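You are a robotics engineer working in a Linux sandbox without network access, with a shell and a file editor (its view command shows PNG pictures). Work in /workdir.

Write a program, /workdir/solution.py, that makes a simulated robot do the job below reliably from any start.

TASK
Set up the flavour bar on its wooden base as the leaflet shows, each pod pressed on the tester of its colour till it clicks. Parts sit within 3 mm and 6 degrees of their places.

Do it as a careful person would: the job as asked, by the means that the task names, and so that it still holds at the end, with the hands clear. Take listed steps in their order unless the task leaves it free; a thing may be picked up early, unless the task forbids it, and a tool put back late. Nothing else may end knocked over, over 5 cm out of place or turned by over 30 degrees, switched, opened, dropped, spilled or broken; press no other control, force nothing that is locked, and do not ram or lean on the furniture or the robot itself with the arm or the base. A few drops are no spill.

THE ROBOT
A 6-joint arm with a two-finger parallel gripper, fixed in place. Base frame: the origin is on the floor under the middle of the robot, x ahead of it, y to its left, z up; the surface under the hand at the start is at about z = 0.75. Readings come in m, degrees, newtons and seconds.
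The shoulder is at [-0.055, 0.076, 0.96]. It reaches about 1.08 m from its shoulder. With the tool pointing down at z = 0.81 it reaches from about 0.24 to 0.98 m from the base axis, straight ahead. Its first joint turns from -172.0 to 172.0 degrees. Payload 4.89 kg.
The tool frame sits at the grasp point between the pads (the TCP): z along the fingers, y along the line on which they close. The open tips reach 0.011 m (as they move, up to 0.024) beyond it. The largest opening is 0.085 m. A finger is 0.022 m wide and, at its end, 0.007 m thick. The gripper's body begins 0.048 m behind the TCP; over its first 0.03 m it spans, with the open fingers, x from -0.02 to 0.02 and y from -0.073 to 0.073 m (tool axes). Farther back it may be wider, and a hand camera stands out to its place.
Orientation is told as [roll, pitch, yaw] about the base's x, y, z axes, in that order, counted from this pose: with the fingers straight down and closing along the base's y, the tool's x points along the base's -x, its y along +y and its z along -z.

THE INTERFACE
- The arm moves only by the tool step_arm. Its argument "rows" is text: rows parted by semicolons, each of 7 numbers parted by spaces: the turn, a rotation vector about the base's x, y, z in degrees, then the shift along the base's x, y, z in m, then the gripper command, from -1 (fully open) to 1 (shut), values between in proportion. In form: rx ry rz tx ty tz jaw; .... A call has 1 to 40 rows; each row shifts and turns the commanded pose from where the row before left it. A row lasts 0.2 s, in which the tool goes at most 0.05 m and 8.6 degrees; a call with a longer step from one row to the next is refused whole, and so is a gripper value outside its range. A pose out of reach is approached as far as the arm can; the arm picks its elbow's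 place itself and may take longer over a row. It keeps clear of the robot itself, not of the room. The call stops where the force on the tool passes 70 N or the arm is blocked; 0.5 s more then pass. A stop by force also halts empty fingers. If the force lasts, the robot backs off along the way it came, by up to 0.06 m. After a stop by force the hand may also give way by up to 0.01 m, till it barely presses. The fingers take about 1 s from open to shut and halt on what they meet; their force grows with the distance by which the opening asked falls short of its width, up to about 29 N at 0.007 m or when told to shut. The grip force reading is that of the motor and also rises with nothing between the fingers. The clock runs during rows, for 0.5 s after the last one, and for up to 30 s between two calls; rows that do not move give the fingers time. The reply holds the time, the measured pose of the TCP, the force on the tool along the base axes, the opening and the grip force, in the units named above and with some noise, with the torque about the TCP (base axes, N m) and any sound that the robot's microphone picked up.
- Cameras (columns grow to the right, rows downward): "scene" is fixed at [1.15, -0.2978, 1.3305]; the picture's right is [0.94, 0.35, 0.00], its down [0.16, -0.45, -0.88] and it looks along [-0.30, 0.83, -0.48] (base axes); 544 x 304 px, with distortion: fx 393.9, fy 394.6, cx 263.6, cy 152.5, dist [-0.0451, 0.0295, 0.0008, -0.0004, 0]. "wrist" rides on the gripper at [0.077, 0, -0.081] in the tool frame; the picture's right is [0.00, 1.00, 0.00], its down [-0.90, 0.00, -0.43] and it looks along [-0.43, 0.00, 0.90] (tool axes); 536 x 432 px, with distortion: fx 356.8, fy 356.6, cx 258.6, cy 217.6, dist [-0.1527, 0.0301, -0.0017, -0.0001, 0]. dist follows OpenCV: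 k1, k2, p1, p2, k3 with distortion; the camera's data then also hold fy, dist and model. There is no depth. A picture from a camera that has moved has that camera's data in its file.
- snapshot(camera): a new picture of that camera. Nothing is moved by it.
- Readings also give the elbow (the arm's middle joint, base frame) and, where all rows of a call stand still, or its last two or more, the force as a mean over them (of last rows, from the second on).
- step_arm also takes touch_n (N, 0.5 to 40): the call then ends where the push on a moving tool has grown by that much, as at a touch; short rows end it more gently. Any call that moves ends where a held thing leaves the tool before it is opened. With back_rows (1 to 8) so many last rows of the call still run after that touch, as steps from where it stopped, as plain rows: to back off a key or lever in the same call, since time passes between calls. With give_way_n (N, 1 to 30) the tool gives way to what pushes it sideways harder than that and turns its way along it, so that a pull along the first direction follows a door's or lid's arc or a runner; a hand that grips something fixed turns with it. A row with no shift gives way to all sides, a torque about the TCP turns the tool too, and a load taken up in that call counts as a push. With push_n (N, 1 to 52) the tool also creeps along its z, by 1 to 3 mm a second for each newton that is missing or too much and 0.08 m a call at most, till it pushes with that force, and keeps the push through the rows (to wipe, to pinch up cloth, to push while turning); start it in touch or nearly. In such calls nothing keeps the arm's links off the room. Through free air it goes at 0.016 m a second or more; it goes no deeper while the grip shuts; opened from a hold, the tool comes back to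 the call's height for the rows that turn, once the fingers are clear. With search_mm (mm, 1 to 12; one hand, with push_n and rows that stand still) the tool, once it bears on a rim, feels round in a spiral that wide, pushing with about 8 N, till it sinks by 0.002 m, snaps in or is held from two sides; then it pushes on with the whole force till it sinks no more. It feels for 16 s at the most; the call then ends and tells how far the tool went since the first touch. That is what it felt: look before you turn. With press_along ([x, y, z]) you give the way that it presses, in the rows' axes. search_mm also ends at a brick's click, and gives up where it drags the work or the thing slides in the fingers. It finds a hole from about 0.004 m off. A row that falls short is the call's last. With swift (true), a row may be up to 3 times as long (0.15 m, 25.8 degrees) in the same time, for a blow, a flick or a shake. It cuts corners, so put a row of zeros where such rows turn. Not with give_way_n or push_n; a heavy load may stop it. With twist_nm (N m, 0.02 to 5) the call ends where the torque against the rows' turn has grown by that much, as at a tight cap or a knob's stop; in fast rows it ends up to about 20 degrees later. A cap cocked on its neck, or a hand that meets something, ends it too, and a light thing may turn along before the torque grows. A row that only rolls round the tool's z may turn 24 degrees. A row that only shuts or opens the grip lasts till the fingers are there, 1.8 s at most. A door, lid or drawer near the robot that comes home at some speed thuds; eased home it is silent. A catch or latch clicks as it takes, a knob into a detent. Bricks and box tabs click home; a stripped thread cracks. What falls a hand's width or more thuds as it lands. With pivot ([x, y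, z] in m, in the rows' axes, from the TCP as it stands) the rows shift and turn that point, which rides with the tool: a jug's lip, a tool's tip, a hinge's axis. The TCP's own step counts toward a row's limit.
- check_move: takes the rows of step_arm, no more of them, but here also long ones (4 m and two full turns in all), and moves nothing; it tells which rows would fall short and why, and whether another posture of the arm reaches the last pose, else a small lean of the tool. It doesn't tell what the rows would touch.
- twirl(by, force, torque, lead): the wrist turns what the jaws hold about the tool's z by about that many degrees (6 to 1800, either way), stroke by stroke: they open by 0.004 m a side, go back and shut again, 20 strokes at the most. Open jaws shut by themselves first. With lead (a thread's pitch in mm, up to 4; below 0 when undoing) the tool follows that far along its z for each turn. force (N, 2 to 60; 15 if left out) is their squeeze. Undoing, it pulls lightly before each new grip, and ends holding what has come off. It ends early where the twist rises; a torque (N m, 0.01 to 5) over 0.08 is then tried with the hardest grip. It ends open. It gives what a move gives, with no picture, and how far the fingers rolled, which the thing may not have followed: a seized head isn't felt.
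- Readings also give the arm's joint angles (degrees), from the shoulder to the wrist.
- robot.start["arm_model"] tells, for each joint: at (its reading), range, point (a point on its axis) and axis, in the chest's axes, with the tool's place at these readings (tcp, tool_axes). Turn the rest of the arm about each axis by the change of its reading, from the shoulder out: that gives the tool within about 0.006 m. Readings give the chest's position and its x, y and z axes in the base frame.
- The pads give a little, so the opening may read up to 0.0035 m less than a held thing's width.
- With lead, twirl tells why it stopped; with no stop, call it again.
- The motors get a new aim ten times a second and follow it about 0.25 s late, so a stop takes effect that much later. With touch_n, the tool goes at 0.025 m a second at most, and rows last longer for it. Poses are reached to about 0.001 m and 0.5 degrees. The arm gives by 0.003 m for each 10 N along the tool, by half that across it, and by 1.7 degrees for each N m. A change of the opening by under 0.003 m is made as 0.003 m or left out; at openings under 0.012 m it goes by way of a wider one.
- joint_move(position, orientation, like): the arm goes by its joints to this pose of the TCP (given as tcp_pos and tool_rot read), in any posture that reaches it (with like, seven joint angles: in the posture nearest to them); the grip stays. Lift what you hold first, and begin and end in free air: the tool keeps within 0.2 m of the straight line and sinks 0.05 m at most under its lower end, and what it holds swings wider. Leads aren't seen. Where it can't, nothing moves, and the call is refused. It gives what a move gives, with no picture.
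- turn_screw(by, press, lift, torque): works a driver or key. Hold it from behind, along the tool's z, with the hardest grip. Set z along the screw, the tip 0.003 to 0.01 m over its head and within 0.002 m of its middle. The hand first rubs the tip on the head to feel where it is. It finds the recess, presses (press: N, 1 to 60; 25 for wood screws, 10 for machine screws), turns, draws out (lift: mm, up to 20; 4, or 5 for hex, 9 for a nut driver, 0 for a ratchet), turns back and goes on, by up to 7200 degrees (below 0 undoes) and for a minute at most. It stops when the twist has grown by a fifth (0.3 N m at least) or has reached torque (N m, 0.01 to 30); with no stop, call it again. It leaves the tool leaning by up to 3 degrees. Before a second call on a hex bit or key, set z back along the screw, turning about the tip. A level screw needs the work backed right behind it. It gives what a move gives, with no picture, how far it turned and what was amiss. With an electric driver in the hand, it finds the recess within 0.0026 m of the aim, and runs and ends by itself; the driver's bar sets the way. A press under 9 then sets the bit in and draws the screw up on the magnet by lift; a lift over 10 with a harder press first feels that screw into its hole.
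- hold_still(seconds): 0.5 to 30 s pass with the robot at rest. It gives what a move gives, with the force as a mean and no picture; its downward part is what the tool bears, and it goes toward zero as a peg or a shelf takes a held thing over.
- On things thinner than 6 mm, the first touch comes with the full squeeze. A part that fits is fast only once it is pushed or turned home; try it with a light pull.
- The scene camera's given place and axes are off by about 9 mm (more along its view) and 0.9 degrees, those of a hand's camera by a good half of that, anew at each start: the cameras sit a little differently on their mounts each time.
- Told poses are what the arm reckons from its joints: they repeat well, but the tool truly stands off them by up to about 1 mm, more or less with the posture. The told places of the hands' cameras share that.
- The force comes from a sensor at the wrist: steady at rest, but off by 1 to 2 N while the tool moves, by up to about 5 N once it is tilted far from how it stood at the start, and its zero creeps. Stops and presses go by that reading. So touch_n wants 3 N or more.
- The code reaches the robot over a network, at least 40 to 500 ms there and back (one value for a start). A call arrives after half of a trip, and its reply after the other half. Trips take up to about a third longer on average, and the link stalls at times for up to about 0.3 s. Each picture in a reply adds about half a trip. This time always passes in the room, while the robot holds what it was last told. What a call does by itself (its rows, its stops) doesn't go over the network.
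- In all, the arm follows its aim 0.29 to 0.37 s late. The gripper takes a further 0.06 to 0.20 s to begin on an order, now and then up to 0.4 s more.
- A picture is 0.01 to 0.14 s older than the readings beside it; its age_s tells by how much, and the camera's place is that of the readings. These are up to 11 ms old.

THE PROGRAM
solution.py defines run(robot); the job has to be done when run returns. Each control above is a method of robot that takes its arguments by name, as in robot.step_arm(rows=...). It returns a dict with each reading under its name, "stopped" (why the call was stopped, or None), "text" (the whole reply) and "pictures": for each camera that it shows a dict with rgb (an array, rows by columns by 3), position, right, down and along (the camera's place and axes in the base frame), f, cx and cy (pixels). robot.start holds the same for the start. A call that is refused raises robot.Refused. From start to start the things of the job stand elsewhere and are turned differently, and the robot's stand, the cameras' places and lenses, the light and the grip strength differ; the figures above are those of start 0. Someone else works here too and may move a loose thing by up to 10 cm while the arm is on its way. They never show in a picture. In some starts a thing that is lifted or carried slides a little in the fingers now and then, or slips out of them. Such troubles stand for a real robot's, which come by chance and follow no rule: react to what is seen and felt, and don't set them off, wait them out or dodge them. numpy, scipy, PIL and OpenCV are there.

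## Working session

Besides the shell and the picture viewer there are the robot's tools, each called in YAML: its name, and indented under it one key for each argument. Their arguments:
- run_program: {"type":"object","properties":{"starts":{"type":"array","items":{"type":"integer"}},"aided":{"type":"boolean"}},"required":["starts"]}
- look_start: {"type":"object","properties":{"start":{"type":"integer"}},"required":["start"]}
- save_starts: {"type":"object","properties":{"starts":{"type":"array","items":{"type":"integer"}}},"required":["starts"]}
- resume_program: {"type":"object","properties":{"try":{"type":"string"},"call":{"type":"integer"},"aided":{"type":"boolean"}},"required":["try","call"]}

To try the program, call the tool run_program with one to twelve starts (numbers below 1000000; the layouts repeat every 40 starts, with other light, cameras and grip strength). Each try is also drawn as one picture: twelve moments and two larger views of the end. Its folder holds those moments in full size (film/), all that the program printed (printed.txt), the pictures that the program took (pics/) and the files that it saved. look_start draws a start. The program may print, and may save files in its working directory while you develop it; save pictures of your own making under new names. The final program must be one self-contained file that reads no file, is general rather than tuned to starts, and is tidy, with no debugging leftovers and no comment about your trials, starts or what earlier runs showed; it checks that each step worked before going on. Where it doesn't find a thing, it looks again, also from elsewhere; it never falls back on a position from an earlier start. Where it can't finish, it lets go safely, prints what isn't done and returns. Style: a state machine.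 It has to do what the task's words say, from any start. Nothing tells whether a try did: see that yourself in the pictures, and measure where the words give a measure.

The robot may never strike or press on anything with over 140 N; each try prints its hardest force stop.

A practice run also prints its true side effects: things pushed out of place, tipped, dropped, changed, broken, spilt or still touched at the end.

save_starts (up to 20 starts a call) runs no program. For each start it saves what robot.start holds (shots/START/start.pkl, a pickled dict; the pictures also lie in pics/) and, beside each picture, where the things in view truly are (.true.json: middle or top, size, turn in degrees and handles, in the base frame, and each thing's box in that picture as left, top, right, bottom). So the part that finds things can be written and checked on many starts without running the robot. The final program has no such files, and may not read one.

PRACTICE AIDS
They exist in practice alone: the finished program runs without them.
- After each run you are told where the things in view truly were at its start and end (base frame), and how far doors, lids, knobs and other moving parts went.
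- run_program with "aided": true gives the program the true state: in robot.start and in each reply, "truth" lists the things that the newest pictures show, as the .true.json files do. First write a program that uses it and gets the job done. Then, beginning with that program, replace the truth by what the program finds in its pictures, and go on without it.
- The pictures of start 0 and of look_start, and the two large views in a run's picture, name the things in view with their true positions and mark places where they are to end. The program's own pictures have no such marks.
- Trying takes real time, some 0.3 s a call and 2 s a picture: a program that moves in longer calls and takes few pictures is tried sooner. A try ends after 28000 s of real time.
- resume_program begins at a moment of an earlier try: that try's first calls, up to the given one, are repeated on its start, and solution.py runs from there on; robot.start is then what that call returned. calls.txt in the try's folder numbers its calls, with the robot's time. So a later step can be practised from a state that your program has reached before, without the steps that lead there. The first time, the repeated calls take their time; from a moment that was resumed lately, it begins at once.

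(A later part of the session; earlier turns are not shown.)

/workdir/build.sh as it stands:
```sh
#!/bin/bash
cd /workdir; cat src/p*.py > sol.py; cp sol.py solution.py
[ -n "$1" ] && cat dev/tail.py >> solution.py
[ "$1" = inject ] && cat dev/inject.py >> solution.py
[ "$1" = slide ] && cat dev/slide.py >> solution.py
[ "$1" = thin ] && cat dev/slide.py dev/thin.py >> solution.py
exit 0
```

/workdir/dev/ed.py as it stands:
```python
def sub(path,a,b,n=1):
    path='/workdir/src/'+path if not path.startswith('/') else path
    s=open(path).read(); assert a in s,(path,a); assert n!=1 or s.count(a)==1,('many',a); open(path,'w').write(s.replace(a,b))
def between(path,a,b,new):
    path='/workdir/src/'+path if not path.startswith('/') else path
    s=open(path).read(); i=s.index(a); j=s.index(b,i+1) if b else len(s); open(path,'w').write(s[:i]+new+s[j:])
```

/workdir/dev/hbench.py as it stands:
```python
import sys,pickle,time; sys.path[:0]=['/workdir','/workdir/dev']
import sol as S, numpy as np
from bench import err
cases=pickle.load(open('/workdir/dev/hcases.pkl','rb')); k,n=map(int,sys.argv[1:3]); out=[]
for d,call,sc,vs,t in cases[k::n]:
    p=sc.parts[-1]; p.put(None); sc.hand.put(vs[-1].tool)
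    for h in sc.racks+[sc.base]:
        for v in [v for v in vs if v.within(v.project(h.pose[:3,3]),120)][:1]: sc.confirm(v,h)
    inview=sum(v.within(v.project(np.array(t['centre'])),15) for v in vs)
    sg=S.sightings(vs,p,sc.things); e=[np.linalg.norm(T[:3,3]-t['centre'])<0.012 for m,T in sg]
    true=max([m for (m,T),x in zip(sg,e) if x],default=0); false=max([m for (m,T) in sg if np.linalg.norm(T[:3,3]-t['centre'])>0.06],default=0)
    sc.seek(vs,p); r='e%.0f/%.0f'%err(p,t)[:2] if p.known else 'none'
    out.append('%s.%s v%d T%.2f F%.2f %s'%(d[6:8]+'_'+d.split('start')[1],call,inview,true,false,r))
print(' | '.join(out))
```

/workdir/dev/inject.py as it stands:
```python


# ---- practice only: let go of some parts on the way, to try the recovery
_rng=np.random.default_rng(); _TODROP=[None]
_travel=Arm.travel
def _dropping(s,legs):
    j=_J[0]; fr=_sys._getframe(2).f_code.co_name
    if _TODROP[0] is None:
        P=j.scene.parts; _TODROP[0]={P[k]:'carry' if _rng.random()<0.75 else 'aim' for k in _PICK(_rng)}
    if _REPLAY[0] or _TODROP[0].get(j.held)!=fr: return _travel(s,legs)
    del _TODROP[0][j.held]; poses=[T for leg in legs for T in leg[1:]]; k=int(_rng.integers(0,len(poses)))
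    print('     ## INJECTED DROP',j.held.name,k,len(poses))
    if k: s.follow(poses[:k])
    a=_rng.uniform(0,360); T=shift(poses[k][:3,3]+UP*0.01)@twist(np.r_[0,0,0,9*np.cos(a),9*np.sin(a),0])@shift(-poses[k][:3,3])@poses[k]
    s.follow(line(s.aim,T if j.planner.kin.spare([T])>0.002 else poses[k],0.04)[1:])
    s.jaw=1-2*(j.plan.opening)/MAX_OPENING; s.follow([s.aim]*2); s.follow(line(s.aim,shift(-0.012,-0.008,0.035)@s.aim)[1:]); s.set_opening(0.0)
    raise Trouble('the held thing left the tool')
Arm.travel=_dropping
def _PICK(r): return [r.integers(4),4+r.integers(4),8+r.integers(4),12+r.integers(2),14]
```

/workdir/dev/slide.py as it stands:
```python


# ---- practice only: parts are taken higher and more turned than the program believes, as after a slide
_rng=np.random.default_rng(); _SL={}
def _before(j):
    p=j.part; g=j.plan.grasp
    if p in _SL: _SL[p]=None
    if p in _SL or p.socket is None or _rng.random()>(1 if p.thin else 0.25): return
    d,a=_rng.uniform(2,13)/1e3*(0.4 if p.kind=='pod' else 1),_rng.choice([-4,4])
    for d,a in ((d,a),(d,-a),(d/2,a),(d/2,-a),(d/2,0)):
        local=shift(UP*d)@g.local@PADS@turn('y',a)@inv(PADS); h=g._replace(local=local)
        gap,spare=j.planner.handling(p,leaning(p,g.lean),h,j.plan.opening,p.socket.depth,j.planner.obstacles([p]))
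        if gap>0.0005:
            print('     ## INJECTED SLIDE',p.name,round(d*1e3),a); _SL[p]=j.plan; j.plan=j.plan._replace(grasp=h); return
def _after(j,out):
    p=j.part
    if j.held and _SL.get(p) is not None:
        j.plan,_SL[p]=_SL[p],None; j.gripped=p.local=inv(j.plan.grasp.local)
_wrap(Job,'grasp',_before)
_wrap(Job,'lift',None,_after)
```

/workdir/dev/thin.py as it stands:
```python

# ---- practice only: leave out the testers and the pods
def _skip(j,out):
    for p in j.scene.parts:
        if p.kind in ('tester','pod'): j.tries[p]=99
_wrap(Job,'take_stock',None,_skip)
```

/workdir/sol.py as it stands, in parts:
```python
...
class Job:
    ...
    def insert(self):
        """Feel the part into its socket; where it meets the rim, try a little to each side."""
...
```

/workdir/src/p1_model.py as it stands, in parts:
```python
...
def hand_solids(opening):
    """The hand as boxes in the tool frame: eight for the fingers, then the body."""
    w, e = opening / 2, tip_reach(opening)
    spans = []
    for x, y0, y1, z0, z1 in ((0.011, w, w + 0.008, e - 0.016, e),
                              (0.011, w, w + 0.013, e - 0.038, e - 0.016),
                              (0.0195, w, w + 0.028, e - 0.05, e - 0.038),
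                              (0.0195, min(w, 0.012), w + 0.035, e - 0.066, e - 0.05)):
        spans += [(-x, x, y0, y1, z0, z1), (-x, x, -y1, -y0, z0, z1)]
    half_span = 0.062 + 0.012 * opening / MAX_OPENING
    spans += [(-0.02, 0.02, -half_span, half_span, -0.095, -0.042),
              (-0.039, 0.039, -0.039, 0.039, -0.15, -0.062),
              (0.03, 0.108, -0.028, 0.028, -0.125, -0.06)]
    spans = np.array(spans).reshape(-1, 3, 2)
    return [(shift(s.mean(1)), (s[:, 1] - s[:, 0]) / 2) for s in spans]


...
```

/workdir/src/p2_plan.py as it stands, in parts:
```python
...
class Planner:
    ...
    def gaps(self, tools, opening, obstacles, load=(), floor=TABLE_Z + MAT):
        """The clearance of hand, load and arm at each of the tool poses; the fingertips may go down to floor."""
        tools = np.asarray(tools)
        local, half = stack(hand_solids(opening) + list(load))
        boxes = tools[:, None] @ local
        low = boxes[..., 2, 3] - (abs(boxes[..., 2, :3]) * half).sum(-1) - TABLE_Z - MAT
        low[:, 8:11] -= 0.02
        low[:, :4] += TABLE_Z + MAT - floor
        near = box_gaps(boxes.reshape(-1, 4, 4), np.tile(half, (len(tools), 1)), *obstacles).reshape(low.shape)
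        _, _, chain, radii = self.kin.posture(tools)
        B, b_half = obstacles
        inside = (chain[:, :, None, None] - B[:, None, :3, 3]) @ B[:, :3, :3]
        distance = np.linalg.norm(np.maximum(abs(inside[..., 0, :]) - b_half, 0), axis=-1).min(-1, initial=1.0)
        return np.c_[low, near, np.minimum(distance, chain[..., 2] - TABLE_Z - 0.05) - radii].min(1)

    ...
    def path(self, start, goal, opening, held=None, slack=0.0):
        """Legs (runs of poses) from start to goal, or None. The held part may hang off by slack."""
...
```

View /workdir/v/a.png

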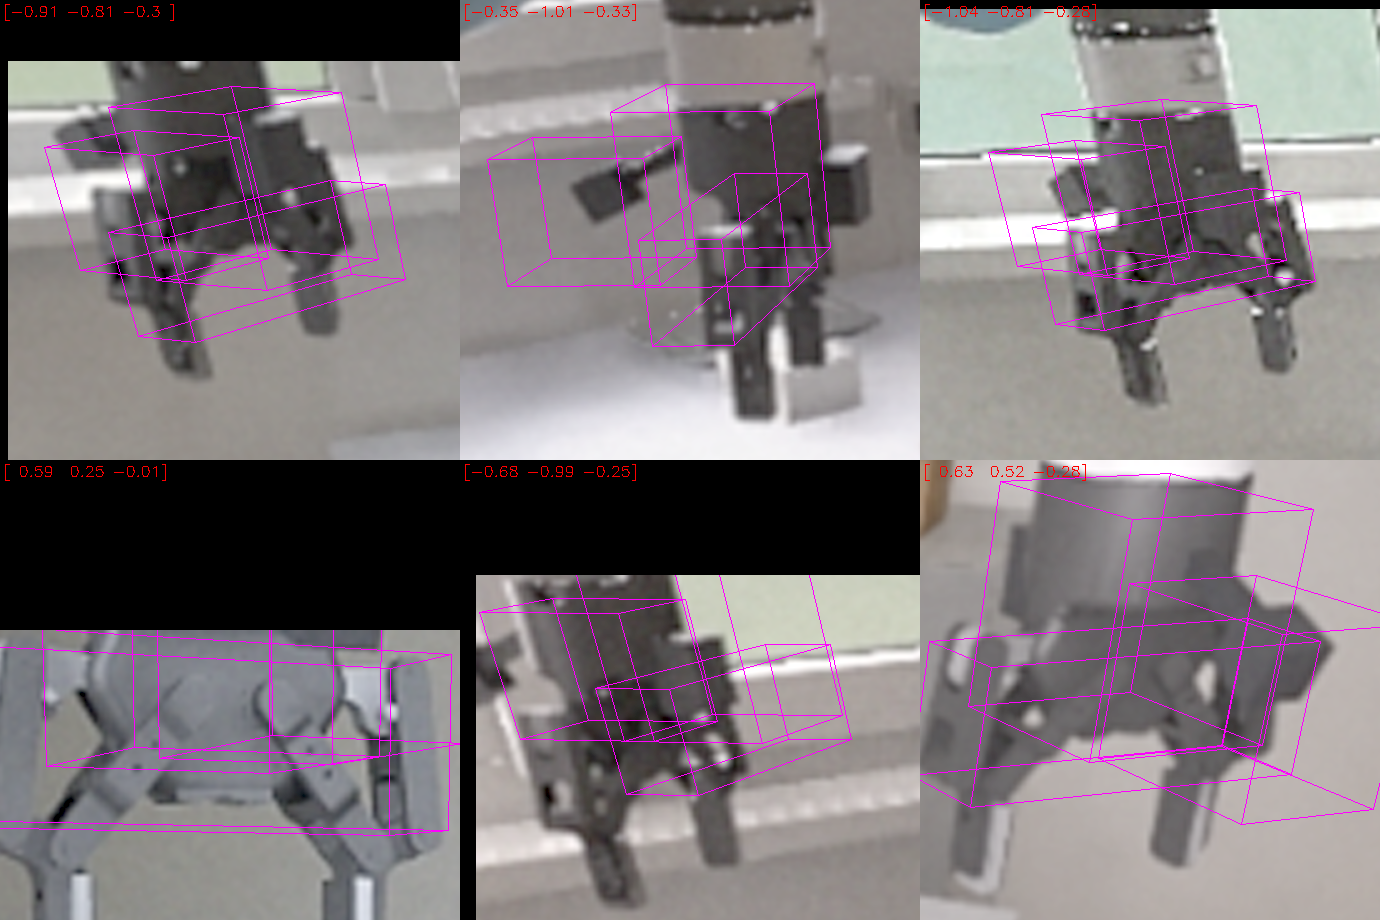

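```bash
cd /workdir && export OMP_NUM_THREADS=1 && (python3 dev/plantest.py $(seq 0 2 39) > /tmp/pa0.txt & python3 dev/plantest.py $(seq 1 2 39) > /tmp/pa1.txt; wait); python3 - <<'E'
import sys; sys.path.insert(0,'dev')
from ed import *
sub('p1_model.py','''              (0.03, 0.108, -0.028, 0.028, -0.125, -0.06)]
''','''              (0.03, 0.108, -0.028, 0.028, -0.125, -0.06),  # the camera
              (-0.06, -0.03, -0.021, 0.021, -0.122, -0.075)]  # the block opposite it
''')
sub('p2_plan.py','low[:, 8:11] -= 0.02','low[:, 8:12] -= 0.02')
E
./build.sh; (python3 dev/plantest.py $(seq 0 2 39) > /tmp/pb0.txt & python3 dev/plantest.py $(seq 1 2 39) > /tmp/pb1.txt; wait); for k in a b; do cat /tmp/p${k}[01].txt | sort -n | sed 's/ [0-9]*s / /' > /tmp/p$k.txt; done; diff /tmp/pa.txt /tmp/pb.txt | cut -c1-200; grep -c . /tmp/pb.txt; grep "FAIL\|LOOP\|NOPATH\|hea" /tmp/pb.txt | cut -c1-200
```

```text
1,40c1,40
< 0 tpod:19/70(6) |mpod:10/0T(10) 54/35(4) |cpod:10/10T(14) 54/35R(10) 0/0(2) |ppos:30/29(3) |hhea:25/25(5) 
< 1 tpod:3/0T(9) 54/35(4) |cpod:0/0T(9) 54/35(4) 
< 2 tpod:0/0T(10) 54/35(4) |cpod:DRAG 54/35(5) 
< 3 tpod:44/45(5) |mpod:10/10T(11) 54/35(4) |cpod:0/0T(9) 54/35(4) 
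< 4 tpod:0/0T(10) 54/35(4) |mpod:DRAG 45/45(6) |cpod:0/0T(9) 54/35(4) 
< 5 tpod:19/70(5) |cpod:0/0T(9) 54/35(4) 
< 6 tpla:10/10F(3) |tpod:0/0T(14) 54/35R(10) 10/10(3) |vpod:10/10T(10) 54/35(4) |cpod:10/10T(9) 54/35(4) |hhea:20/19F(5) 
< 7 mpod:DRAG 54/35(4) |vpod:45/45(6) 
< 8 vpod:0/0T(9) 54/35(4) |cpod:10/10T(10) 54/35(4) |hhea:25/25(3) 
< 9 tpod:0/0T(9) 54/35(4) |vpod:0/0T(8) 54/35(4) |cpod:34/45(4) 
< 10 mpod:44/45(7) |cpod:0/0T(9) 54/35(4) 
< 11 tpod:19/70(6) |mpod:0/0T(9) 54/35(4) 
< 12 tpod:42/45(5) |mpod:0/0T(9) 54/35(4) |cpod:29/70(6) 
< 13 mpod:44/45(5) |vpod:10/10T(11) 54/35(4) |cpod:10/10T(12) 54/35(4) 
< 14 tpod:0/0T(8) 54/35(4) |vpod:0/0T(9) 54/35(4) |cpod:0/0T(9) 54/35(4) 
< 15 mpod:44/45(7) |vpod:0/10T(10) 54/35(4) |cpod:0/0T(9) 54/35(4) |hhea:30/29(3) 
< 16 tpod:0/0T(9) 54/35(4) |mpod:45/45(7) |cpod:0/0T(10) 54/35(4) 
< 17 mpod:10/10T(10) 54/35(4) |cpod:14/10T(11) 54/35(4) 
< 18 tpod:0/0T(9) 54/35(4) |mpod:41/45(7) |cpod:0/0T(9) 54/35(4) 
< 19 tpod:10/10T(10) 54/35(4) |mpod:0/0T(9) 54/35(4) 
< 20 tpod:19/70(6) |vpod:0/0T(8) 54/35(4) |cpod:0/0T(9) 54/35(4) 
< 21 tpla:19/19F(4) |tpod:0/0T(9) 54/35(4) |mpod:0/0T(9) 54/35(4) |cpod:0/0T(8) 54/35(4) |hhea:30/29(5) 
< 22 tpod:0/0T(10) 54/35(4) |cpod:0/0T(10) 54/35(4) 
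< 23 tpod:0/0T(9) 54/35(4) |mpod:0/0T(9) 54/35(4) |cpod:0/0T(9) 54/35(4) 
< 24 tpod:45/45(6) |vpod:10/10T(11) 54/35(4) |cpod:3/0T(8) 54/35(4) 
< 25 tpla:10/10F(3) |vpla:3/0(3) |tpod:9/0T(15) 54/35R(10) 10/10(3) |cpod:0/0T(9) 54/35(4) |hhea:35/35F(8) 
< 26 tpod:45/45(5) |mpod:10/10T(11) 54/35(4) |cpod:47/45(5) 
< 27 tpod:0/0T(9) 54/35(4) |mpod:17/70(7) |cpod:45/45(6) 
< 28 tpod:2/10T(9) 54/35(4) 
< 29 tpod:45/45(5) |vpod:0/0T(9) 54/35(4) |cpod:DRAG 10/10T(9) 54/35(4) 
< 30 tpod:10/10T(10) 54/35(4) |vpod:0/0T(9) 54/35(4) |cpod:0/0T(9) 54/35(4) 
< 31 vpla:3/0(3) |tpod:0/0T(9) 54/35(4) |cpod:0/0T(10) 54/35(4) |hhea:30/29F(7) 
< 32 tpod:DRAG 45/45(6) |vpod:10/10T(12) 54/35(4) |cpod:12/10T(9) 54/35(4) 
< 33 tpla:10/10F(3) |tpod:0/0T(10) 54/35(5) |mpod:0/0T(9) 54/35(4) |cpod:10/10T(10) 54/35(4) |hhea:20/19F(5) 
< 34 tpod:0/0T(9) 54/35(4) |cpod:10/10T(12) 54/35(4) 
< 35 tpod:0/0T(9) 55/35(4) |mpod:0/0T(9) 54/35(4) |cpod:54/35(5) 
< 36 mpod:0/0T(9) 54/35(4) |cpod:0/0T(9) 54/35(4) |hhea:10/10(4) 
< 37 mpod:0/0T(10) 54/35(4) |cpod:44/45(7) 
< 38 cpla:10/10F(4) |tpod:19/70(6) |vpod:DRAG 45/45(6) |cpod:0/0T(14) 54/35R(10) 10/10(3) 
< 39 tpod:44/45(7) |vpod:0/0T(9) 54/35(4) |cpod:10/10T(9) 54/35(4) |hhea:45/45(8) 
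---
> 0 tpod:19/70(6) |mpod:10/0T(11) 44/45(5) |cpod:10/10T(33) 0/0T(32) 0/0T(32) 0/0T(32) LOOP|ppos:30/29(3) |hhea:25/25(5) 
> 1 tpod:3/0T(10) 44/45(5) |cpod:0/0T(10) 44/45(5) 
> 2 tpod:0/0T(10) 44/45(5) |cpod:DRAG 45/45(5) 
> 3 tpod:44/45(5) |mpod:10/10T(12) 44/45(5) |cpod:0/0T(9) 45/45(5) 
> 4 tpod:0/0T(11) 45/45(5) |mpod:DRAG 45/45(6) |cpod:0/0T(9) 45/45(5) 
> 5 tpod:19/70(5) |cpod:0/0T(10) 45/45(5) 
> 6 tpla:10/10F(3) |tpod:0/0T(32) 0/0T(32) 0/0T(32) 0/0T(32) LOOP|vpod:10/10T(11) 45/45(5) |cpod:10/10T(10) 45/45(5) |hhea:20/19F(5) 
> 7 mpod:DRAG 44/45(5) |vpod:45/45(6) 
> 8 vpod:0/0T(10) 44/45(5) |cpod:10/10T(11) 44/45(5) |hhea:30/29(3) 
> 9 tpod:0/0T(10) 45/45(5) |vpod:0/0T(9) 44/45(5) |cpod:34/45(4) 
> 10 mpod:44/45(7) |cpod:0/0T(9) 45/45(5) 
> 11 tpod:19/70(6) |mpod:0/0T(10) 44/45(5) 
> 12 tpod:42/45(5) |mpod:0/0T(10) 45/45(5) |cpod:29/70(6) 
> 13 mpod:44/45(7) |vpod:10/10T(11) 44/45(5) |cpod:10/10T(12) 45/45(5) 
> 14 tpod:0/0T(9) 44/45(5) |vpod:0/0T(10) 44/45(5) |cpod:0/0T(10) 45/45(5) 
> 15 mpod:44/45(7) |vpod:0/10T(10) 45/45(5) |cpod:0/0T(9) 44/45(5) |hhea:30/29(3) 
> 16 tpod:0/0T(10) 45/45(5) |mpod:45/45(7) |cpod:0/0T(10) 45/45(5) 
> 17 mpod:10/10T(10) 45/45(5) |cpod:14/10T(12) 44/45(5) 
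> 18 tpod:0/0T(9) 45/45(5) |mpod:41/45(7) |cpod:0/0T(9) 45/45(5) 
> 19 tpod:10/10T(11) 44/45(5) |mpod:0/0T(10) 44/45(5) 
> 20 tpod:19/70(6) |vpod:0/0T(9) 44/45(5) |cpod:0/0T(10) 44/45(5) 
> 21 tpla:19/19F(4) |tpod:0/0T(10) 45/45(5) |mpod:0/0T(10) 44/45(5) |cpod:0/0T(9) 45/45(5) |hhea:30/29(5) 
> 22 tpod:0/0T(10) 45/45(5) |cpod:0/0T(11) 44/45(5) 
> 23 tpod:0/0T(10) 44/45(5) |mpod:0/0T(10) 44/45(5) |cpod:0/0T(10) 44/45(5) 
> 24 tpod:45/45(6) |vpod:10/10T(11) 44/45(5) |cpod:3/0T(9) 44/45(5) 
> 25 tpla:10/10F(3) |vpla:3/0(3) |tpod:9/10T(34) 45/35R(9) 10/10(3) |cpod:0/0T(9) 45/45(5) |hhea:35/35F(8) 
> 26 tpod:45/45(5) |mpod:10/10T(12) 44/45(5) |cpod:47/45(5) 
> 27 tpod:0/0T(9) 45/45(5) |mpod:17/70(7) |cpod:45/45(6) 
> 28 tpod:2/10T(9) 44/45(5) 
> 29 tpod:45/45(5) |vpod:0/0T(10) 44/45(5) |cpod:DRAG 10/10T(9) 44/45(5) 
> 30 tpod:10/10T(11) 44/45(5) |vpod:0/0T(10) 44/45(5) |cpod:0/0T(10) 45/45(5) 
> 31 vpla:3/0(3) |tpod:0/0T(10) 44/45(5) |cpod:0/0T(11) 45/45(5) |hhea:30/29F(7) 
> 32 tpod:DRAG 45/45(6) |vpod:10/10T(12) 44/45(5) |cpod:12/10T(10) 45/45(5) 
> 33 tpla:10/10F(3) |tpod:0/0T(10) 45/45(5) |mpod:0/0T(9) 44/45(5) |cpod:10/10T(10) 45/45(5) |hhea:20/19F(5) 
> 34 tpod:0/0T(10) 44/45(5) |cpod:10/10T(12) 44/45(5) 
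> 35 tpod:0/0T(10) 45/45(5) |mpod:0/0T(9) 45/45(5) |cpod:44/45(5) 
> 36 mpod:0/0T(10) 44/45(5) |cpod:0/0T(9) 44/45(5) |hhea:10/10(4) 
> 37 mpod:0/0T(10) 44/45(5) |cpod:44/45(7) 
> 38 cpla:10/10F(4) |tpod:19/70(6) |vpod:DRAG 45/45(6) |cpod:0/0T(33) 0/0T(32) 0/0T(32) 0/0T(32) LOOP
> 39 tpod:44/45(7) |vpod:0/0T(9) 45/45(5) |cpod:10/10T(9) 44/45(5) |hhea:45/45(8) 
40
0 tpod:19/70(6) |mpod:10/0T(11) 44/45(5) |cpod:10/10T(33) 0/0T(32) 0/0T(32) 0/0T(32) LOOP|ppos:30/29(3) |hhea:25/25(5) 
6 tpla:10/10F(3) |tpod:0/0T(32) 0/0T(32) 0/0T(32) 0/0T(32) LOOP|vpod:10/10T(11) 45/45(5) |cpod:10/10T(10) 45/45(5) |hhea:20/19F(5) 
8 vpod:0/0T(10) 44/45(5) |cpod:10/10T(11) 44/45(5) |hhea:30/29(3) 
15 mpod:44/45(7) |vpod:0/10T(10) 45/45(5) |cpod:0/0T(9) 44/45(5) |hhea:30/29(3) 
21 tpla:19/19F(4) |tpod:0/0T(10) 45/45(5) |mpod:0/0T(10) 44/45(5) |cpod:0/0T(9) 45/45(5) |hhea:30/29(5) 
25 tpla:10/10F(3) |vpla:3/0(3) |tpod:9/10T(34) 45/35R(9) 10/10(3) |cpod:0/0T(9) 45/45(5) |hhea:35/35F(8) 
31 vpla:3/0(3) |tpod:0/0T(10) 44/45(5) |cpod:0/0T(11) 45/45(5) |hhea:30/29F(7) 
33 tpla:10/10F(3) |tpod:0/0T(10) 45/45(5) |mpod:0/0T(9) 44/45(5) |cpod:10/10T(10) 45/45(5) |hhea:20/19F(5) 
36 mpod:0/0T(10) 44/45(5) |cpod:0/0T(9) 44/45(5) |hhea:10/10(4) 
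38 cpla:10/10F(4) |tpod:19/70(6) |vpod:DRAG 45/45(6) |cpod:0/0T(33) 0/0T(32) 0/0T(32) 0/0T(32) LOOP
39 tpod:44/45(7) |vpod:0/0T(9) 45/45(5) |cpod:10/10T(9) 44/45(5) |hhea:45/45(8) 
```

```bash
cd /workdir && export OMP_NUM_THREADS=1 && sed -i 's/low\[:, 8:12\] -= 0.02/low[:, 8:11] -= 0.02/' src/p2_plan.py && ./build.sh; (python3 dev/plantest.py $(seq 0 2 39) > /tmp/pb0.txt & python3 dev/plantest.py $(seq 1 2 39) > /tmp/pb1.txt; wait); cat /tmp/pb[01].txt | sort -n | sed 's/ [0-9]*s / /' > /tmp/pb.txt; diff /tmp/pa.txt /tmp/pb.txt | cut -c1-200
```

```text
9c9
< 8 vpod:0/0T(9) 54/35(4) |cpod:10/10T(10) 54/35(4) |hhea:25/25(3) 
---
> 8 vpod:0/0T(9) 54/35(4) |cpod:10/10T(10) 54/35(4) |hhea:30/29(3) 
14c14
< 13 mpod:44/45(5) |vpod:10/10T(11) 54/35(4) |cpod:10/10T(12) 54/35(4) 
---
> 13 mpod:44/45(7) |vpod:10/10T(11) 54/35(4) |cpod:10/10T(12) 54/35(4) 
```

```bash
cd /workdir; ls; wc -l src/*.py solution.py; cat build.sh; ls runs | tail -20
```

```text
build.sh
dev
pics
runs
shots
sol.py
solution.py
src
start0
v
   286 src/p1_model.py
   375 src/p2_plan.py
   453 src/p3a_vision.py
   244 src/p3x_finder.py
   252 src/p4_scene.py
    81 src/p5_arm.py
   740 src/p6_job.py
  2431 solution.py
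  4862 total
#!/bin/bash
cd /workdir; cat src/p*.py > sol.py; cp sol.py solution.py
[ -n "$1" ] && cat dev/tail.py >> solution.py
[ "$1" = inject ] && cat dev/inject.py >> solution.py
[ "$1" = slide ] && cat dev/slide.py >> solution.py
[ "$1" = thin ] && cat dev/slide.py dev/thin.py >> solution.py
exit 0
024_start3
024_start31
024_start36
024_start50
024_start8
025_start0
025_start21
025_start25
025_start3
025_start31
025_start36
025_start50
026_start1
026_start10
026_start11
026_start12
026_start27
026_start38
026_start44
026_start5
```

```bash
cd /workdir; cat src/p6_job.py | head -560
```

```text
# ------------------------------------------------------------------ the job

ORDER = ("plate", "tester", "pod", "post", "header")
MOST_TRIES = 15
MOST_SECONDS = 3000
SURVEYED = [apply(turn("z", bearing), (0.8, 0, TABLE_Z)) for bearing in (35, 15, 55, -10, 80, -40)]
CALIBRATION_VIEWS = (((-110, -80, -50), (0, 10, -10)), ((-30, 0), (-25, -15)),
                     ((30, 0), (25, 15, 5, -5)), ((110, 80, 50), (-15, 0, 10)))  # yaws, pitches
AROUND = (((0, -25, 25), (10, 0, -10)), ((60, 40, 20), (-10, 0, -20)), ((-60, -40, -20), (-10, 0, -20)))
PROBES = np.array([(0, 0), (1, 0), (-1, 0), (0, 1), (0, -1), (2, 0), (-2, 0),
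                   (1, 1), (-1, 1), (1, -1), (-1, -1)]) * (0.0015, 0.0012)
SWEEP = np.array([0, 1, -1, 2, -2, 3, -3, 4, -4, 5, -5]) * 0.0011
TOUCH = 4.0
SLOW = 0.0015  # the length of a row where a touch has to be gentle
TOUCH_GAP = 0.001  # how far the hand stands back after a touch
STOP = 4.0  # what it costs to put a part down on the way and take it anew


class Job:
    """The state machine. Each state is a method that returns the next state."""

    def __init__(self, robot):
        self.arm, self.scene = Arm(robot), Scene()
        self.planner = Planner(Kinematics(robot.start), self.scene.things)
        base, parts = self.scene.base, self.scene.parts
        self.places = {}
        for kind in ORDER:
            seats = ([(t, t.sockets[0]) for t in parts if t.kind == "tester"] if kind == "pod"
                     else [(base, s) for s in base.sockets if s.kind == kind])
            self.places.update(zip([p for p in parts if p.kind == kind], seats))
        self.done, self.clicked = set(), set()
        self.tries, self.presses, self.nudges = Counter(), Counter(), Counter()
        self.barred, self.shunned = ({part: [] for part in parts} for _ in range(2))
        self.last_seen, self.felt, self.waits_for = {}, {}, {}
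        self.part = self.plan = self.goal = self.origin = self.gripped = self.views = self.sights = None
        self.resume = self.survey
        self.misses, self.unladen, self.squared, self.reviewed = 0, 0.0, False, False

    def run(self):
        state = self.survey
        while state is not None:
            try:
                state = state()
            except (Trouble, ValueError, self.arm.robot.Refused) as trouble:
                print(f"{self.part.name if self.part else 'looking round'}: {trouble}")
                state = None if state in (self.retire, self.recover) else self.recover
        missing = [part.name for part in self.scene.parts if part not in self.done]
        print("Not done: " + ", ".join(missing) if missing else "The flavour bar is set up.")

    # ---- helpers

    @property
    def held(self):
        return self.part if self.part is not None and self.part.holder is self.scene.hand else None

    def at_home(self, part):
        return (part.holder, part.socket) == self.places[part]

    def doubt(self, part):
        self.done.discard(part)
        self.felt.pop(part, None)
        self.presses[part] = 0

    def lose(self, part):
        """Forget a part's pose, and that of what it carries, but not where to look first."""
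        for thing in [t for t in self.scene.parts if t.known and t.rides_on(part)][::-1]:
            self.last_seen[thing] = thing.pose[:3, 3]
            self.doubt(thing)
            thing.put(None)

    def shun(self, part):
        """Lose a part, and don't take it to be in the same spot again."""
        self.shunned[part].append(part.pose)
        self.lose(part)

    def look(self):
        self.scene.hand.put(self.arm.pose)
        return self.arm.snapshot(self.scene.lens)

    def rise(self, most, way=UP):
        """Back straight out, as far as the arm reaches, to be clear before any move to the side."""
        for share in (1.0, 0.6, 0.3):
            out = shift(way * most * share) @ self.arm.aim
            if self.planner.kin.spare([out]) > 0.0005:
                return self.arm.follow(line(self.arm.aim, out)[1:])

    def go(self, poses, slack=0.0):
        """Go to the first of the poses to which there is a free way."""
        for pose in itertools.islice(poses, 6):
            legs = self.planner.path(self.arm.aim, pose, self.arm.opening, self.held, slack)
            if legs is not None:
                return self.arm.travel(legs)
        raise Trouble("there is no free way")

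    def look_at(self, point, distance, yaws=(0, -25, 25), pitches=(10, 0, -10, -20, -30, -40)):
        wanted = self.planner.views(point, distance, self.arm.opening, self.held, yaws, pitches)
        others = self.planner.views(point, distance, self.arm.opening, self.held, (0, -40, 40), range(10, -60, -10))
        self.go(itertools.chain(itertools.islice(wanted, 3), others))
        return self.look()

    def find_holder(self, holder):
        """Look at the base or a rack; if it has been moved, from farther, from the sides and all over the table."""
        for distance, yaws in ((0.28, (0, -25, 25)), (0.42, (0, -25, 25)), (0.35, (50, 25)), (0.35, (-50, -25))):
            view = self.look_at(holder.pose[:3, 3], distance, yaws)
            if self.scene.track(view, holder):
                return view
        for point in SURVEYED:
            if self.scene.discover(self.look_at(point, 0.48), holder, point, 0.42):
                view = self.look_at(holder.pose[:3, 3], 0.28)
                if self.scene.track(view, holder):
                    return view
        raise Trouble(f"the {holder.name} is not to be seen")

    def find_room(self):
        """A bare spot of the table in front of the base."""
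        centre = self.scene.base.pose[:3, 3] * (1, 1, 0)
        centre = centre - 0.24 * unit(centre) + UP * TABLE_Z
        for yaws, pitches in AROUND:
            spot, room = bare_spot(self.look_at(centre, 0.4, yaws, pitches), self.scene.things, centre)
            if room > min(self.part.size.max() / 2 + 0.03, 0.08):
                return spot
        raise Trouble("there is no room on the table")

    def homes(self, part):
        """The part's place on the bar; turned round, or leaning for the sake of reach, at a cost."""
        holder, socket = self.places[part]
        seat = part.seat(socket)
        goals = []
        for flip in (0, 180):
            cost = 0.0 if not flip or part.kind in ("pod", "post") else 3.0
            goals.append(Goal(holder, socket, seat @ turn("z", flip), socket.depth, cost))
            if part.kind == "header":
                depth = 0.016
                foot = shift(0, 0, depth / 2 - part.size[2] / 2)
                goals += [Goal(holder, socket, seat @ shift(0, 0, socket.depth - depth) @ foot @ turn("x", lean)
                               @ inv(foot) @ turn("z", flip), depth, cost + 2.0) for lean in (-3, 3)]
        return goals

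    def rack_stops(self, part):
        """The free sockets of the racks in which a part can be stood, to be taken from above."""
        return [Goal(rack, socket, part.seat(socket) @ turn("z", flip), socket.depth, STOP)
                for rack, socket in self.scene.free_sockets(part.kind, self.scene.racks) for flip in (0, 180)]

    def ends(self, part):
        """Where a part should go next. A loose header goes by way of its rack, whose slot sets it true."""
        if part.socket is not None:
            return self.homes(part)
        return self.rack_stops(part) + (self.homes(part) if part.kind != "header" else [])

    def other_stops(self, part, spot):
        """The ways to put a part down so that it can be taken on, mostly on a spot of the table."""
        before, stops = part.pose, []
        goals = [home._replace(cost=home.cost + 3 * STOP) for home in self.homes(part) if part.kind == "header"]

        def on_table(R, cost):
            return Goal(None, None, shift(spot - UP * part.lowest(R)) @ R, 0.0, cost)

        on_edge = abs(before[2, 0]) > 0.7 and not part.thin
        for yaw in heading(spot) + np.arange(0, 360, 45):
            stops.append(on_table(turn("z", yaw) @ turn("x", 90) @ turn("z", 90 * on_edge), STOP))
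            if not part.thin:
                stops.append(on_table(turn("z", yaw), 2 * STOP))
        if part.kind == "header":  # on its end in its slot
            for (rack, slot), x, end in itertools.product(
                    self.scene.free_sockets("header", self.scene.racks), (-0.05, 0.05), (-90, 90)):
                local = shift(slot.x + x, slot.y, part.size[0] / 2 - slot.depth) @ turn("y", end)
                stops.append(Goal(rack, None, local, slot.depth, STOP))
        for stop in stops:
            part.pose = stop.pose
            onward = self.planner.plan(part, self.homes(part) + self.rack_stops(part))
            if onward is not None:
                goals += [stop._replace(local=stop.local @ turn("z", flip), cost=stop.cost + onward.cost) for flip in (0, 180)]
        part.pose = before
        face = before[:3, 1] * np.sign(before[2, 1])  # as a last resort: aslant, to settle by itself
        aslant = turn(unit(np.cross(face, UP + 1e-6)), max(0.0, tilt_of(face) - 40)) @ shift(-before[:3, 3]) @ before
        return goals + [on_table(turn("z", yaw) @ aslant, 8 * STOP) for yaw in range(0, 360, 30)]

    def target(self):
        """The pose at which the held part is to end; the header goes by the posts as they stand."""
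        base = self.scene.base
        posts = sorted((t for t in self.scene.riders(base) if t.kind == "post"), key=lambda t: t.socket.x)
        if self.part.kind != "header" or self.goal.holder is not base:
            return self.goal.pose
        left, right = (apply(t.local, UP * t.size[2] / 2) for t in posts)
        mouth = shift(self.goal.socket.x, self.goal.socket.y, self.goal.socket.z)
        return base.pose @ shift((left + right) / 2) @ turn("z", heading(right - left)) @ inv(mouth) @ self.goal.local

    def way_in(self):
        """The tool's pose with the held part at its goal, and the direction from which it comes."""
        T = self.target()
        return T @ inv(self.part.local), way_up(T)

    def stand(self):
        """The nearest pose of the held flat part on a level top: beside its slot, or else on a rack."""
        part, goal, grasp = self.part, self.goal, self.plan.grasp
        poses = [shift(UP * goal.depth) @ self.target() @ shift(0, side, 0) for side in (0.008, -0.008)]
        if part.kind == "header" and goal.holder is self.scene.base:
            poses = [rack.pose @ shift(0, -0.02, part.size[2] / 2) @ turn("z", flip)
                     for rack in self.scene.racks for flip in (0, 180)]
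        obstacles = self.planner.obstacles([part])
        poses = [T for T in poses if self.planner.handling(part, T, grasp, LEAST_OPENING, 0.02, obstacles)[0] > 0]
        return min(poses, key=lambda T: stride(to_coords(self.arm.aim), to_coords(T @ grasp.local)), default=None)

    def short(self):
        """How far the held part still is from its goal."""
        home, axis = self.way_in()
        return axis @ (self.arm.pose[:3, 3] - home[:3, 3])

    def rest_on_rim(self):
        """The held part has touched the rim of its goal, which tells how far down it hangs in the fingers."""
        self.scene.hand.put(self.arm.pose)
        rim = self.part.lowest(self.target()) + self.goal.depth + TOUCH_GAP
        self.part.pose = shift(UP * (rim - self.part.lowest())) @ self.part.pose

    @property
    def slipped(self):
        return self.arm.opening < 0.4 * self.plan.grasp.width

    @property
    def by_faces(self):
        """Whether the part is a flat one, held by its faces, between which it swings at a light push."""
        return self.plan.grasp.width < 0.005

    @property
    def askew(self):
        """Whether a flat part may hang too far out of true to go into its slot."""
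        if not self.by_faces or self.squared or not self.goal.depth:
            return False
        moved = np.greater(apart(self.part.local, self.gripped), (0.0025, 2.5)).any()
        return moved or self.misses > 0 or self.origin.socket is None

    def check_grip(self):
        if self.slipped:
            raise Trouble("it has slipped out of the fingers")

    # ---- states: looking round

    def survey(self):
        holders = [self.scene.base] + self.scene.racks
        for point in SURVEYED:
            view = self.look_at(point, 0.48 + 0.04 * (self.tries[None] % 3))
            for holder in holders:
                if not holder.known:
                    self.scene.discover(view, holder, point, 0.42)
            if all(holder.known for holder in holders):
                self.resume = self.calibrate
                return self.calibrate
        raise Trouble("the base and the racks were not all found")

    def calibrate(self):
        scene, base = self.scene, self.scene.base
        views, poses = [], []
        for distance, yaws, pitches in [(0.4, (0, -25, 25), (10, 0, -10))] + [(0.24, *v) for v in CALIBRATION_VIEWS]:
            view = self.look_at(base.pose[:3, 3], distance + 0.01 * self.tries[None], yaws, pitches)
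            if not scene.refine([view], base, GUESSED) and not scene.discover(view, base, base.pose[:2, 3], 0.13):
                base.put(None)
                self.resume = self.survey
                raise Trouble("the base is not where it was seen")
            views.append(view)
            poses.append(base.pose)
        poses = calibrate(views, poses, base, scene.things)
        if max(apart(T, base.pose)[0] for T in poses) > 0.002:
            scene.lens.mount = np.zeros(6)
            base.pose = poses[-1]
            raise Trouble("the views of the base do not agree")
        self.resume = self.take_stock
        return self.take_stock

    def take_stock(self):
        for rack in self.scene.racks:
            try:
                self.scene.take_stock(self.find_holder(rack), rack)
            except Trouble:
                rack.put(None)
                self.resume = self.survey
                raise
        self.resume = self.next_part
        return self.next_part

    # ---- states: finding a part

    def next_part(self):
        def ready(part):
            first = self.waits_for.get(part)
            if first and first not in self.done and self.tries[first] < MOST_TRIES:
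                return False
            if part.kind == "header":
                return all(p in self.done for p in self.scene.parts if p.kind == "post")
            return part.kind != "pod" or self.places[part][0] in self.done

        left = [p for p in self.scene.parts if p not in self.done and self.tries[p] < MOST_TRIES and ready(p)]
        self.part = min(left, key=lambda p: (ORDER.index(p.kind), self.tries[p] // 3, p.socket is None), default=None)
        if self.arm.reply["clock"] > MOST_SECONDS:
            return self.retire
        if self.part is None:
            return self.review
        return self.locate if self.part.socket else self.inspect if self.part.known else self.search

    def locate(self):
        """Make sure of a part that should stand in a socket; at its place on the bar, by touch as well."""
        part = self.part
        view = self.find_holder(part.root)
        for closer in AROUND[1:] + (None,):
            if self.scene.refine_socketed([view], part, self.at_home(part)):
                if not self.at_home(part):
                    return self.choose_grasp
                return self.judge if self.presses[part] else self.press
            if closer:
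                view = self.look_at(part.pose[:3, 3], 0.18 + part.size.max(), *closer)
        self.lose(part)
        raise Trouble("it is not in its socket")

    def search(self):
        """Look round from three sides: where the part was last, round the racks and the base, and farther out."""
        part, scene = self.part, self.scene
        points = [self.last_seen[part]] if part in self.last_seen else []
        points += [holder.pose[:3, 3] for holder in scene.racks + [scene.base]]
        ring = [apply(shift(points[-1]) @ turn("z", heading(points[-1]) + angle + 10 * self.tries[part]), (-0.27, 0, 0))
                for angle in (0, 60, -60, 120, -120, 180)]
        points += [point for point in ring if 0.25 < np.hypot(*point[:2]) < REACH]
        wider = 0.04 * (self.tries[part] % 3)
        for point in points:
            point = np.r_[point[:2], TABLE_Z + 0.4 * part.size[2]]
            views = [self.look_at(point, 0.31 + wider + 0.4 * part.size.max(), *side) for side in AROUND]
            for holder in scene.racks + [scene.base]:
                for view in [v for v in views if v.within(v.project(holder.pose[:3, 3]), 120)][:1]:
                    scene.track(view, holder)
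            for other in scene.parts:
                if not other.known and other.kind == part.kind:
                    scene.seek(views, other, self.shunned[other])
            if part.known:
                return self.inspect if part.socket is None else self.locate
        self.shunned[part].clear()
        self.tries[part] += 3
        raise Trouble("it is not to be seen")

    def inspect(self):
        """Measure a loose part from near by; the last look is at the side that bears its marks."""
        part, scene, before = self.part, self.scene, self.part.pose
        centre, distance = before[:3, 3], 0.14 + part.size.max()
        swing = 15 * (self.tries[part] % 3 == 2)
        views = self.sights = [self.look_at(centre, distance, (25 - swing, 0), (20 - swing, 10, 0, -10)),
                               self.look_at(centre, distance, (-50 - swing, -25), (-10, -20))]
        result = scene.measure(views, part)[0]
        if result.score < 0.8 or part.kind in MARKS:
            face = part.pose[:3, MARKS.get(part.kind, (1,))[0]]
            yaw = (heading(face) - heading(centre) + 90) % 180 - 90 if abs(face[2]) < 0.7 else 70
            views.append(self.look_at(centre, distance, (yaw, 0.7 * yaw, 0.4 * yaw), (-20, -30, -10)))
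            result = scene.measure(views, part)[0]
        if result.score < 0.75 and scene.seek(views, part, self.shunned[part]):
            if part.socket is not None:
                return self.locate
            result = scene.measure(views, part)[0]
        if not part.known or result.score < SURE + 0.08 * (part.kind == "post"):
            self.shunned[part].append(before)
            self.last_seen.setdefault(part, centre)
            part.put(None)
            raise Trouble("it is not where it was seen")
        return self.choose_grasp

    # ---- states: taking a part

    def choose_grasp(self):
        part = self.part
        self.plan = self.planner.plan(part, self.ends(part), self.barred[part])
        if self.plan is None and part.socket is not None:
            self.barred[part].clear()
            raise Trouble("there is no way to take it")
        return self.choose_stop if self.plan is None else self.approach

    def choose_stop(self):
        """A loose part can't be stood up as it lies: plan to lay it better first."""
        part = self.part
        self.plan = self.planner.plan(part, self.other_stops(part, self.find_room()), self.barred[part])
        return self.nudge if self.plan is None else self.approach

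    def nudge(self):
        """Shift a loose part out from its neighbours with the fingertips, in another way each time."""
        part, arm, count = self.part, self.arm, self.nudges[self.part]
        self.barred[part].clear()
        kinds = self.planner.nudges(part)
        if not kinds:
            return self.make_way
        ways = kinds[count // 2 % len(kinds)]
        tool, travel, pressing = ways[2 * count % len(ways) if count > 2 else 0]
        self.nudges[part] += 1
        above = shift(UP * self.planner.stand_off(part, part.pose, tool, 0.0)) @ tool
        arm.set_opening(0.0)
        self.go([above])
        if not self.scene.still_there(self.look(), part, self.sights):
            raise Trouble("it is no longer where it was")
        arm.feel(shift(UP * -0.006 * pressing) @ tool, TOUCH)
        if pressing:
            arm.push([arm.aim] * 4 + line(arm.aim, shift(travel) @ arm.aim, 0.003), 5.0, -UP)
        else:
            arm.feel(shift(travel) @ arm.aim, TOUCH + 1)
            arm.glide(shift(-0.004 * unit(travel)) @ arm.aim)
        arm.glide(shift(UP * (above[2, 3] - arm.aim[2, 3])) @ arm.aim)
        self.tries[part] += 1
        self.lose(part)
        return self.next_part

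    def make_way(self):
        """A loose part is hemmed in on the base: a plate next to it goes back to its rack for the while."""
        def gap(thing):
            return box_gaps(*stack(thing.solids()), *stack(part.solids())).min()

        part = self.part
        for plate in sorted((t for t in self.scene.riders(self.scene.base) if t.kind == "plate"), key=gap):
            self.plan = self.planner.plan(plate, self.rack_stops(plate)) if gap(plate) < 0.025 else None
            if self.plan is not None:
                self.tries[part] += 1
                self.part, self.waits_for[plate] = plate, part
                self.doubt(plate)
                return self.approach
        self.shun(part)
        raise Trouble("there is no room to take it")

    def approach(self):
        part, plan, scene = self.part, self.plan, self.scene
        before = part.pose
        tool = leaning(part, plan.grasp.lean) @ plan.grasp.local
        self.arm.set_opening(plan.opening)
        self.go([shift(way_out(tool) * self.planner.stand_off(part, before, tool, plan.opening)) @ tool])
        views = [self.look()]
        if part.socket is not None:
            seen = scene.confirm(views[0], part.root) and scene.refine_socketed(views, part)
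        else:
            seen = scene.still_there(views[0], part, self.sights)
        if not seen and part.socket is None:
            self.barred[part].append(plan.grasp)
            self.lose(part)
        if not seen or not np.less(apart(before, part.pose), (0.004, 6)).all():
            raise Trouble("it is no longer where it was")
        return self.grasp

    def grasp(self):
        part, grasp, arm = self.part, self.plan.grasp, self.arm
        tool = leaning(part, grasp.lean) @ grasp.local
        out = way_out(tool)
        arm.glide(shift(out * (out @ (arm.aim[:3, 3] - tool[:3, 3]) - STAND_OFF / 2)) @ tool)
        flat = lies_flat(part)  # then the fingertips have to be right down on what it lies on
        touched = arm.feel(shift(-0.008 * flat * UP) @ tool, TOUCH + 1)
        if touched and out @ (arm.pose[:3, 3] - tool[:3, 3]) > 0.0035:
            self.barred[part].append(grasp)
            raise Trouble("the fingers met something")
        if touched and flat:
            arm.follow([shift(-0.0012 * UP) @ arm.aim])
        self.unladen = arm.reply["contact_force"][2]
        arm.set_opening(0.0)
        if flat:
            arm.aim = arm.pose
        if not max(0.0015, grasp.width - 0.0036) < arm.opening < grasp.width + 0.002:
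            self.barred[part].append(grasp)
            if part.socket is None and self.slipped:
                self.shun(part)
            arm.set_opening(self.plan.opening)
            raise Trouble("the fingers did not close on it")
        self.misses = 0
        self.doubt(part)
        self.shunned[part].clear()
        self.gripped = twist(untwist(inv(arm.aim) @ tool) * (1, 0, 1, 0, 1, 0)) @ inv(grasp.local)
        self.origin = Goal(part.holder, part.socket, part.local, part.socket.depth if part.socket else 0.0, 20.0)
        return self.lift

    def lift(self):
        """Lift the part; out of a socket first only a little, as it may bind there and take its holder along."""
        part, arm, grasp = self.part, self.arm, self.plan.grasp
        if part.socket is not None and tilt_of(part.local[:3, 2]) > 2.5:
            righted = upright(part, grasp.lean) @ inv(self.gripped)
            if self.planner.kin.spare([righted]) > 0.001:
                arm.glide(righted, 0.004)
        start = arm.aim
        axis = way_up(start @ self.gripped)
        if part.socket is not None:
            trial = 0.007 if self.tries[part] < 2 else self.origin.depth + 0.004  # it may just be a tight fit
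            arm.glide(shift(axis * trial) @ start, 0.004)
            if arm.reply["contact_force"][2] < self.unladen - 2.8:
                arm.glide(start, 0.003)
                arm.set_opening(self.plan.opening)
                self.barred[part].append(grasp)
                raise Trouble("it binds in its socket")
        self.scene.hand.put(arm.aim)
        self.scene.lifted = -arm.aim[2, :3]
        part.put(self.gripped, self.scene.hand)
        arm.glide(shift(axis * (self.origin.depth + HOVER + 0.004)) @ start, 0.006)
        if part.kind == "header":  # if it swings, its far end dips
            self.rise(0.015)
        return self.carry

    # ---- states: setting a part

    def carry(self):
        part, planner = self.part, self.planner
        self.check_grip()
        goals = [self.origin]
        if self.misses < 3:
            goals = [self.plan.goal] + self.homes(part) + goals
        grasp = self.plan.grasp if self.by_faces else self.plan.grasp._replace(local=inv(part.local))
        obstacles = planner.obstacles([part])
        self.goal = next((g for g in goals if planner.handling(
            part, g.pose, grasp, self.plan.opening, g.depth, obstacles)[0] > -0.001), self.origin)
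        self.views, self.squared = [], False
        if self.goal.holder is not None:
            home, axis = self.way_in()
            inward = -unit(np.r_[home[:2, 3], 0])
            lookouts = [shift(axis * (self.goal.depth + HOVER + rise) + inward * back) @ home
                        for rise, back in ((0.07, 0), (0.07, 0.03), (0.04, 0.02), (0.05, 0.06), (0.02, 0.03), (0, 0))]
            lookouts = [T for T in lookouts if planner.kin.spare([T]) > 0.001]
            self.go(sorted(lookouts, key=lambda T: planner.gap(
                [T], self.arm.opening, obstacles, part.solids(part.local)) < 0.01))
            self.check_grip()
            self.views = [self.look()]
            root = self.goal.holder.root
            before = root.pose
            if not self.scene.refine_held(self.views[0], part, self.misses > 0):
                return self.set_down
            if not self.scene.confirm(self.views[0], root):
                self.find_holder(root)
            if apart(before, root.pose)[0] > 0.01:
                raise Trouble(f"the {root.name} has been moved")
        return self.aim

    def aim(self):
        part, goal, scene = self.part, self.goal, self.scene
        for _ in range(4):
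            if self.askew:
                break
            home, axis = self.way_in()
            hover = shift(axis * (goal.depth + HOVER)) @ home
            higher = shift(axis * 0.016) @ hover  # the last bit is felt, as the part may hang lower than it looks
            if self.short() > goal.depth + HOVER + 0.016 and self.planner.kin.spare([higher]) > 0.001:
                self.go([higher, hover])
                if self.arm.feel(hover, TOUCH):
                    self.check_grip()
                    self.rest_on_rim()
                    self.arm.glide(shift(axis * HOVER) @ self.arm.aim)
            else:
                self.go([hover])
            self.check_grip()
            view = self.look()
            if not self.squared and not scene.refine_held(view, part, self.misses > 0):
                return self.set_down
            if goal.holder is not None:
                if not scene.confirm(view, goal.holder.root) and self.misses == 0:
                    raise Trouble(f"the {goal.holder.root.name} is no longer where it was")
                for support in scene.riders(goal.holder.root):
                    if support is goal.holder or (support.kind, part.kind) == ("post", "header"):
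                        scene.refine_socketed(self.views + [view], support)
            if np.less(apart(home, self.way_in()[0]), (0.002, 1.5)).all():
                break
        return self.square_up if self.askew else self.insert if goal.depth else self.lay

    def square_up(self):
        """A flat part may have slid and swung: let it settle on its edge between the fingers, and take it anew."""
        part, arm, scene = self.part, self.arm, self.scene
        self.squared = True
        stand = self.stand()
        if stand is None:
            return self.aim
```

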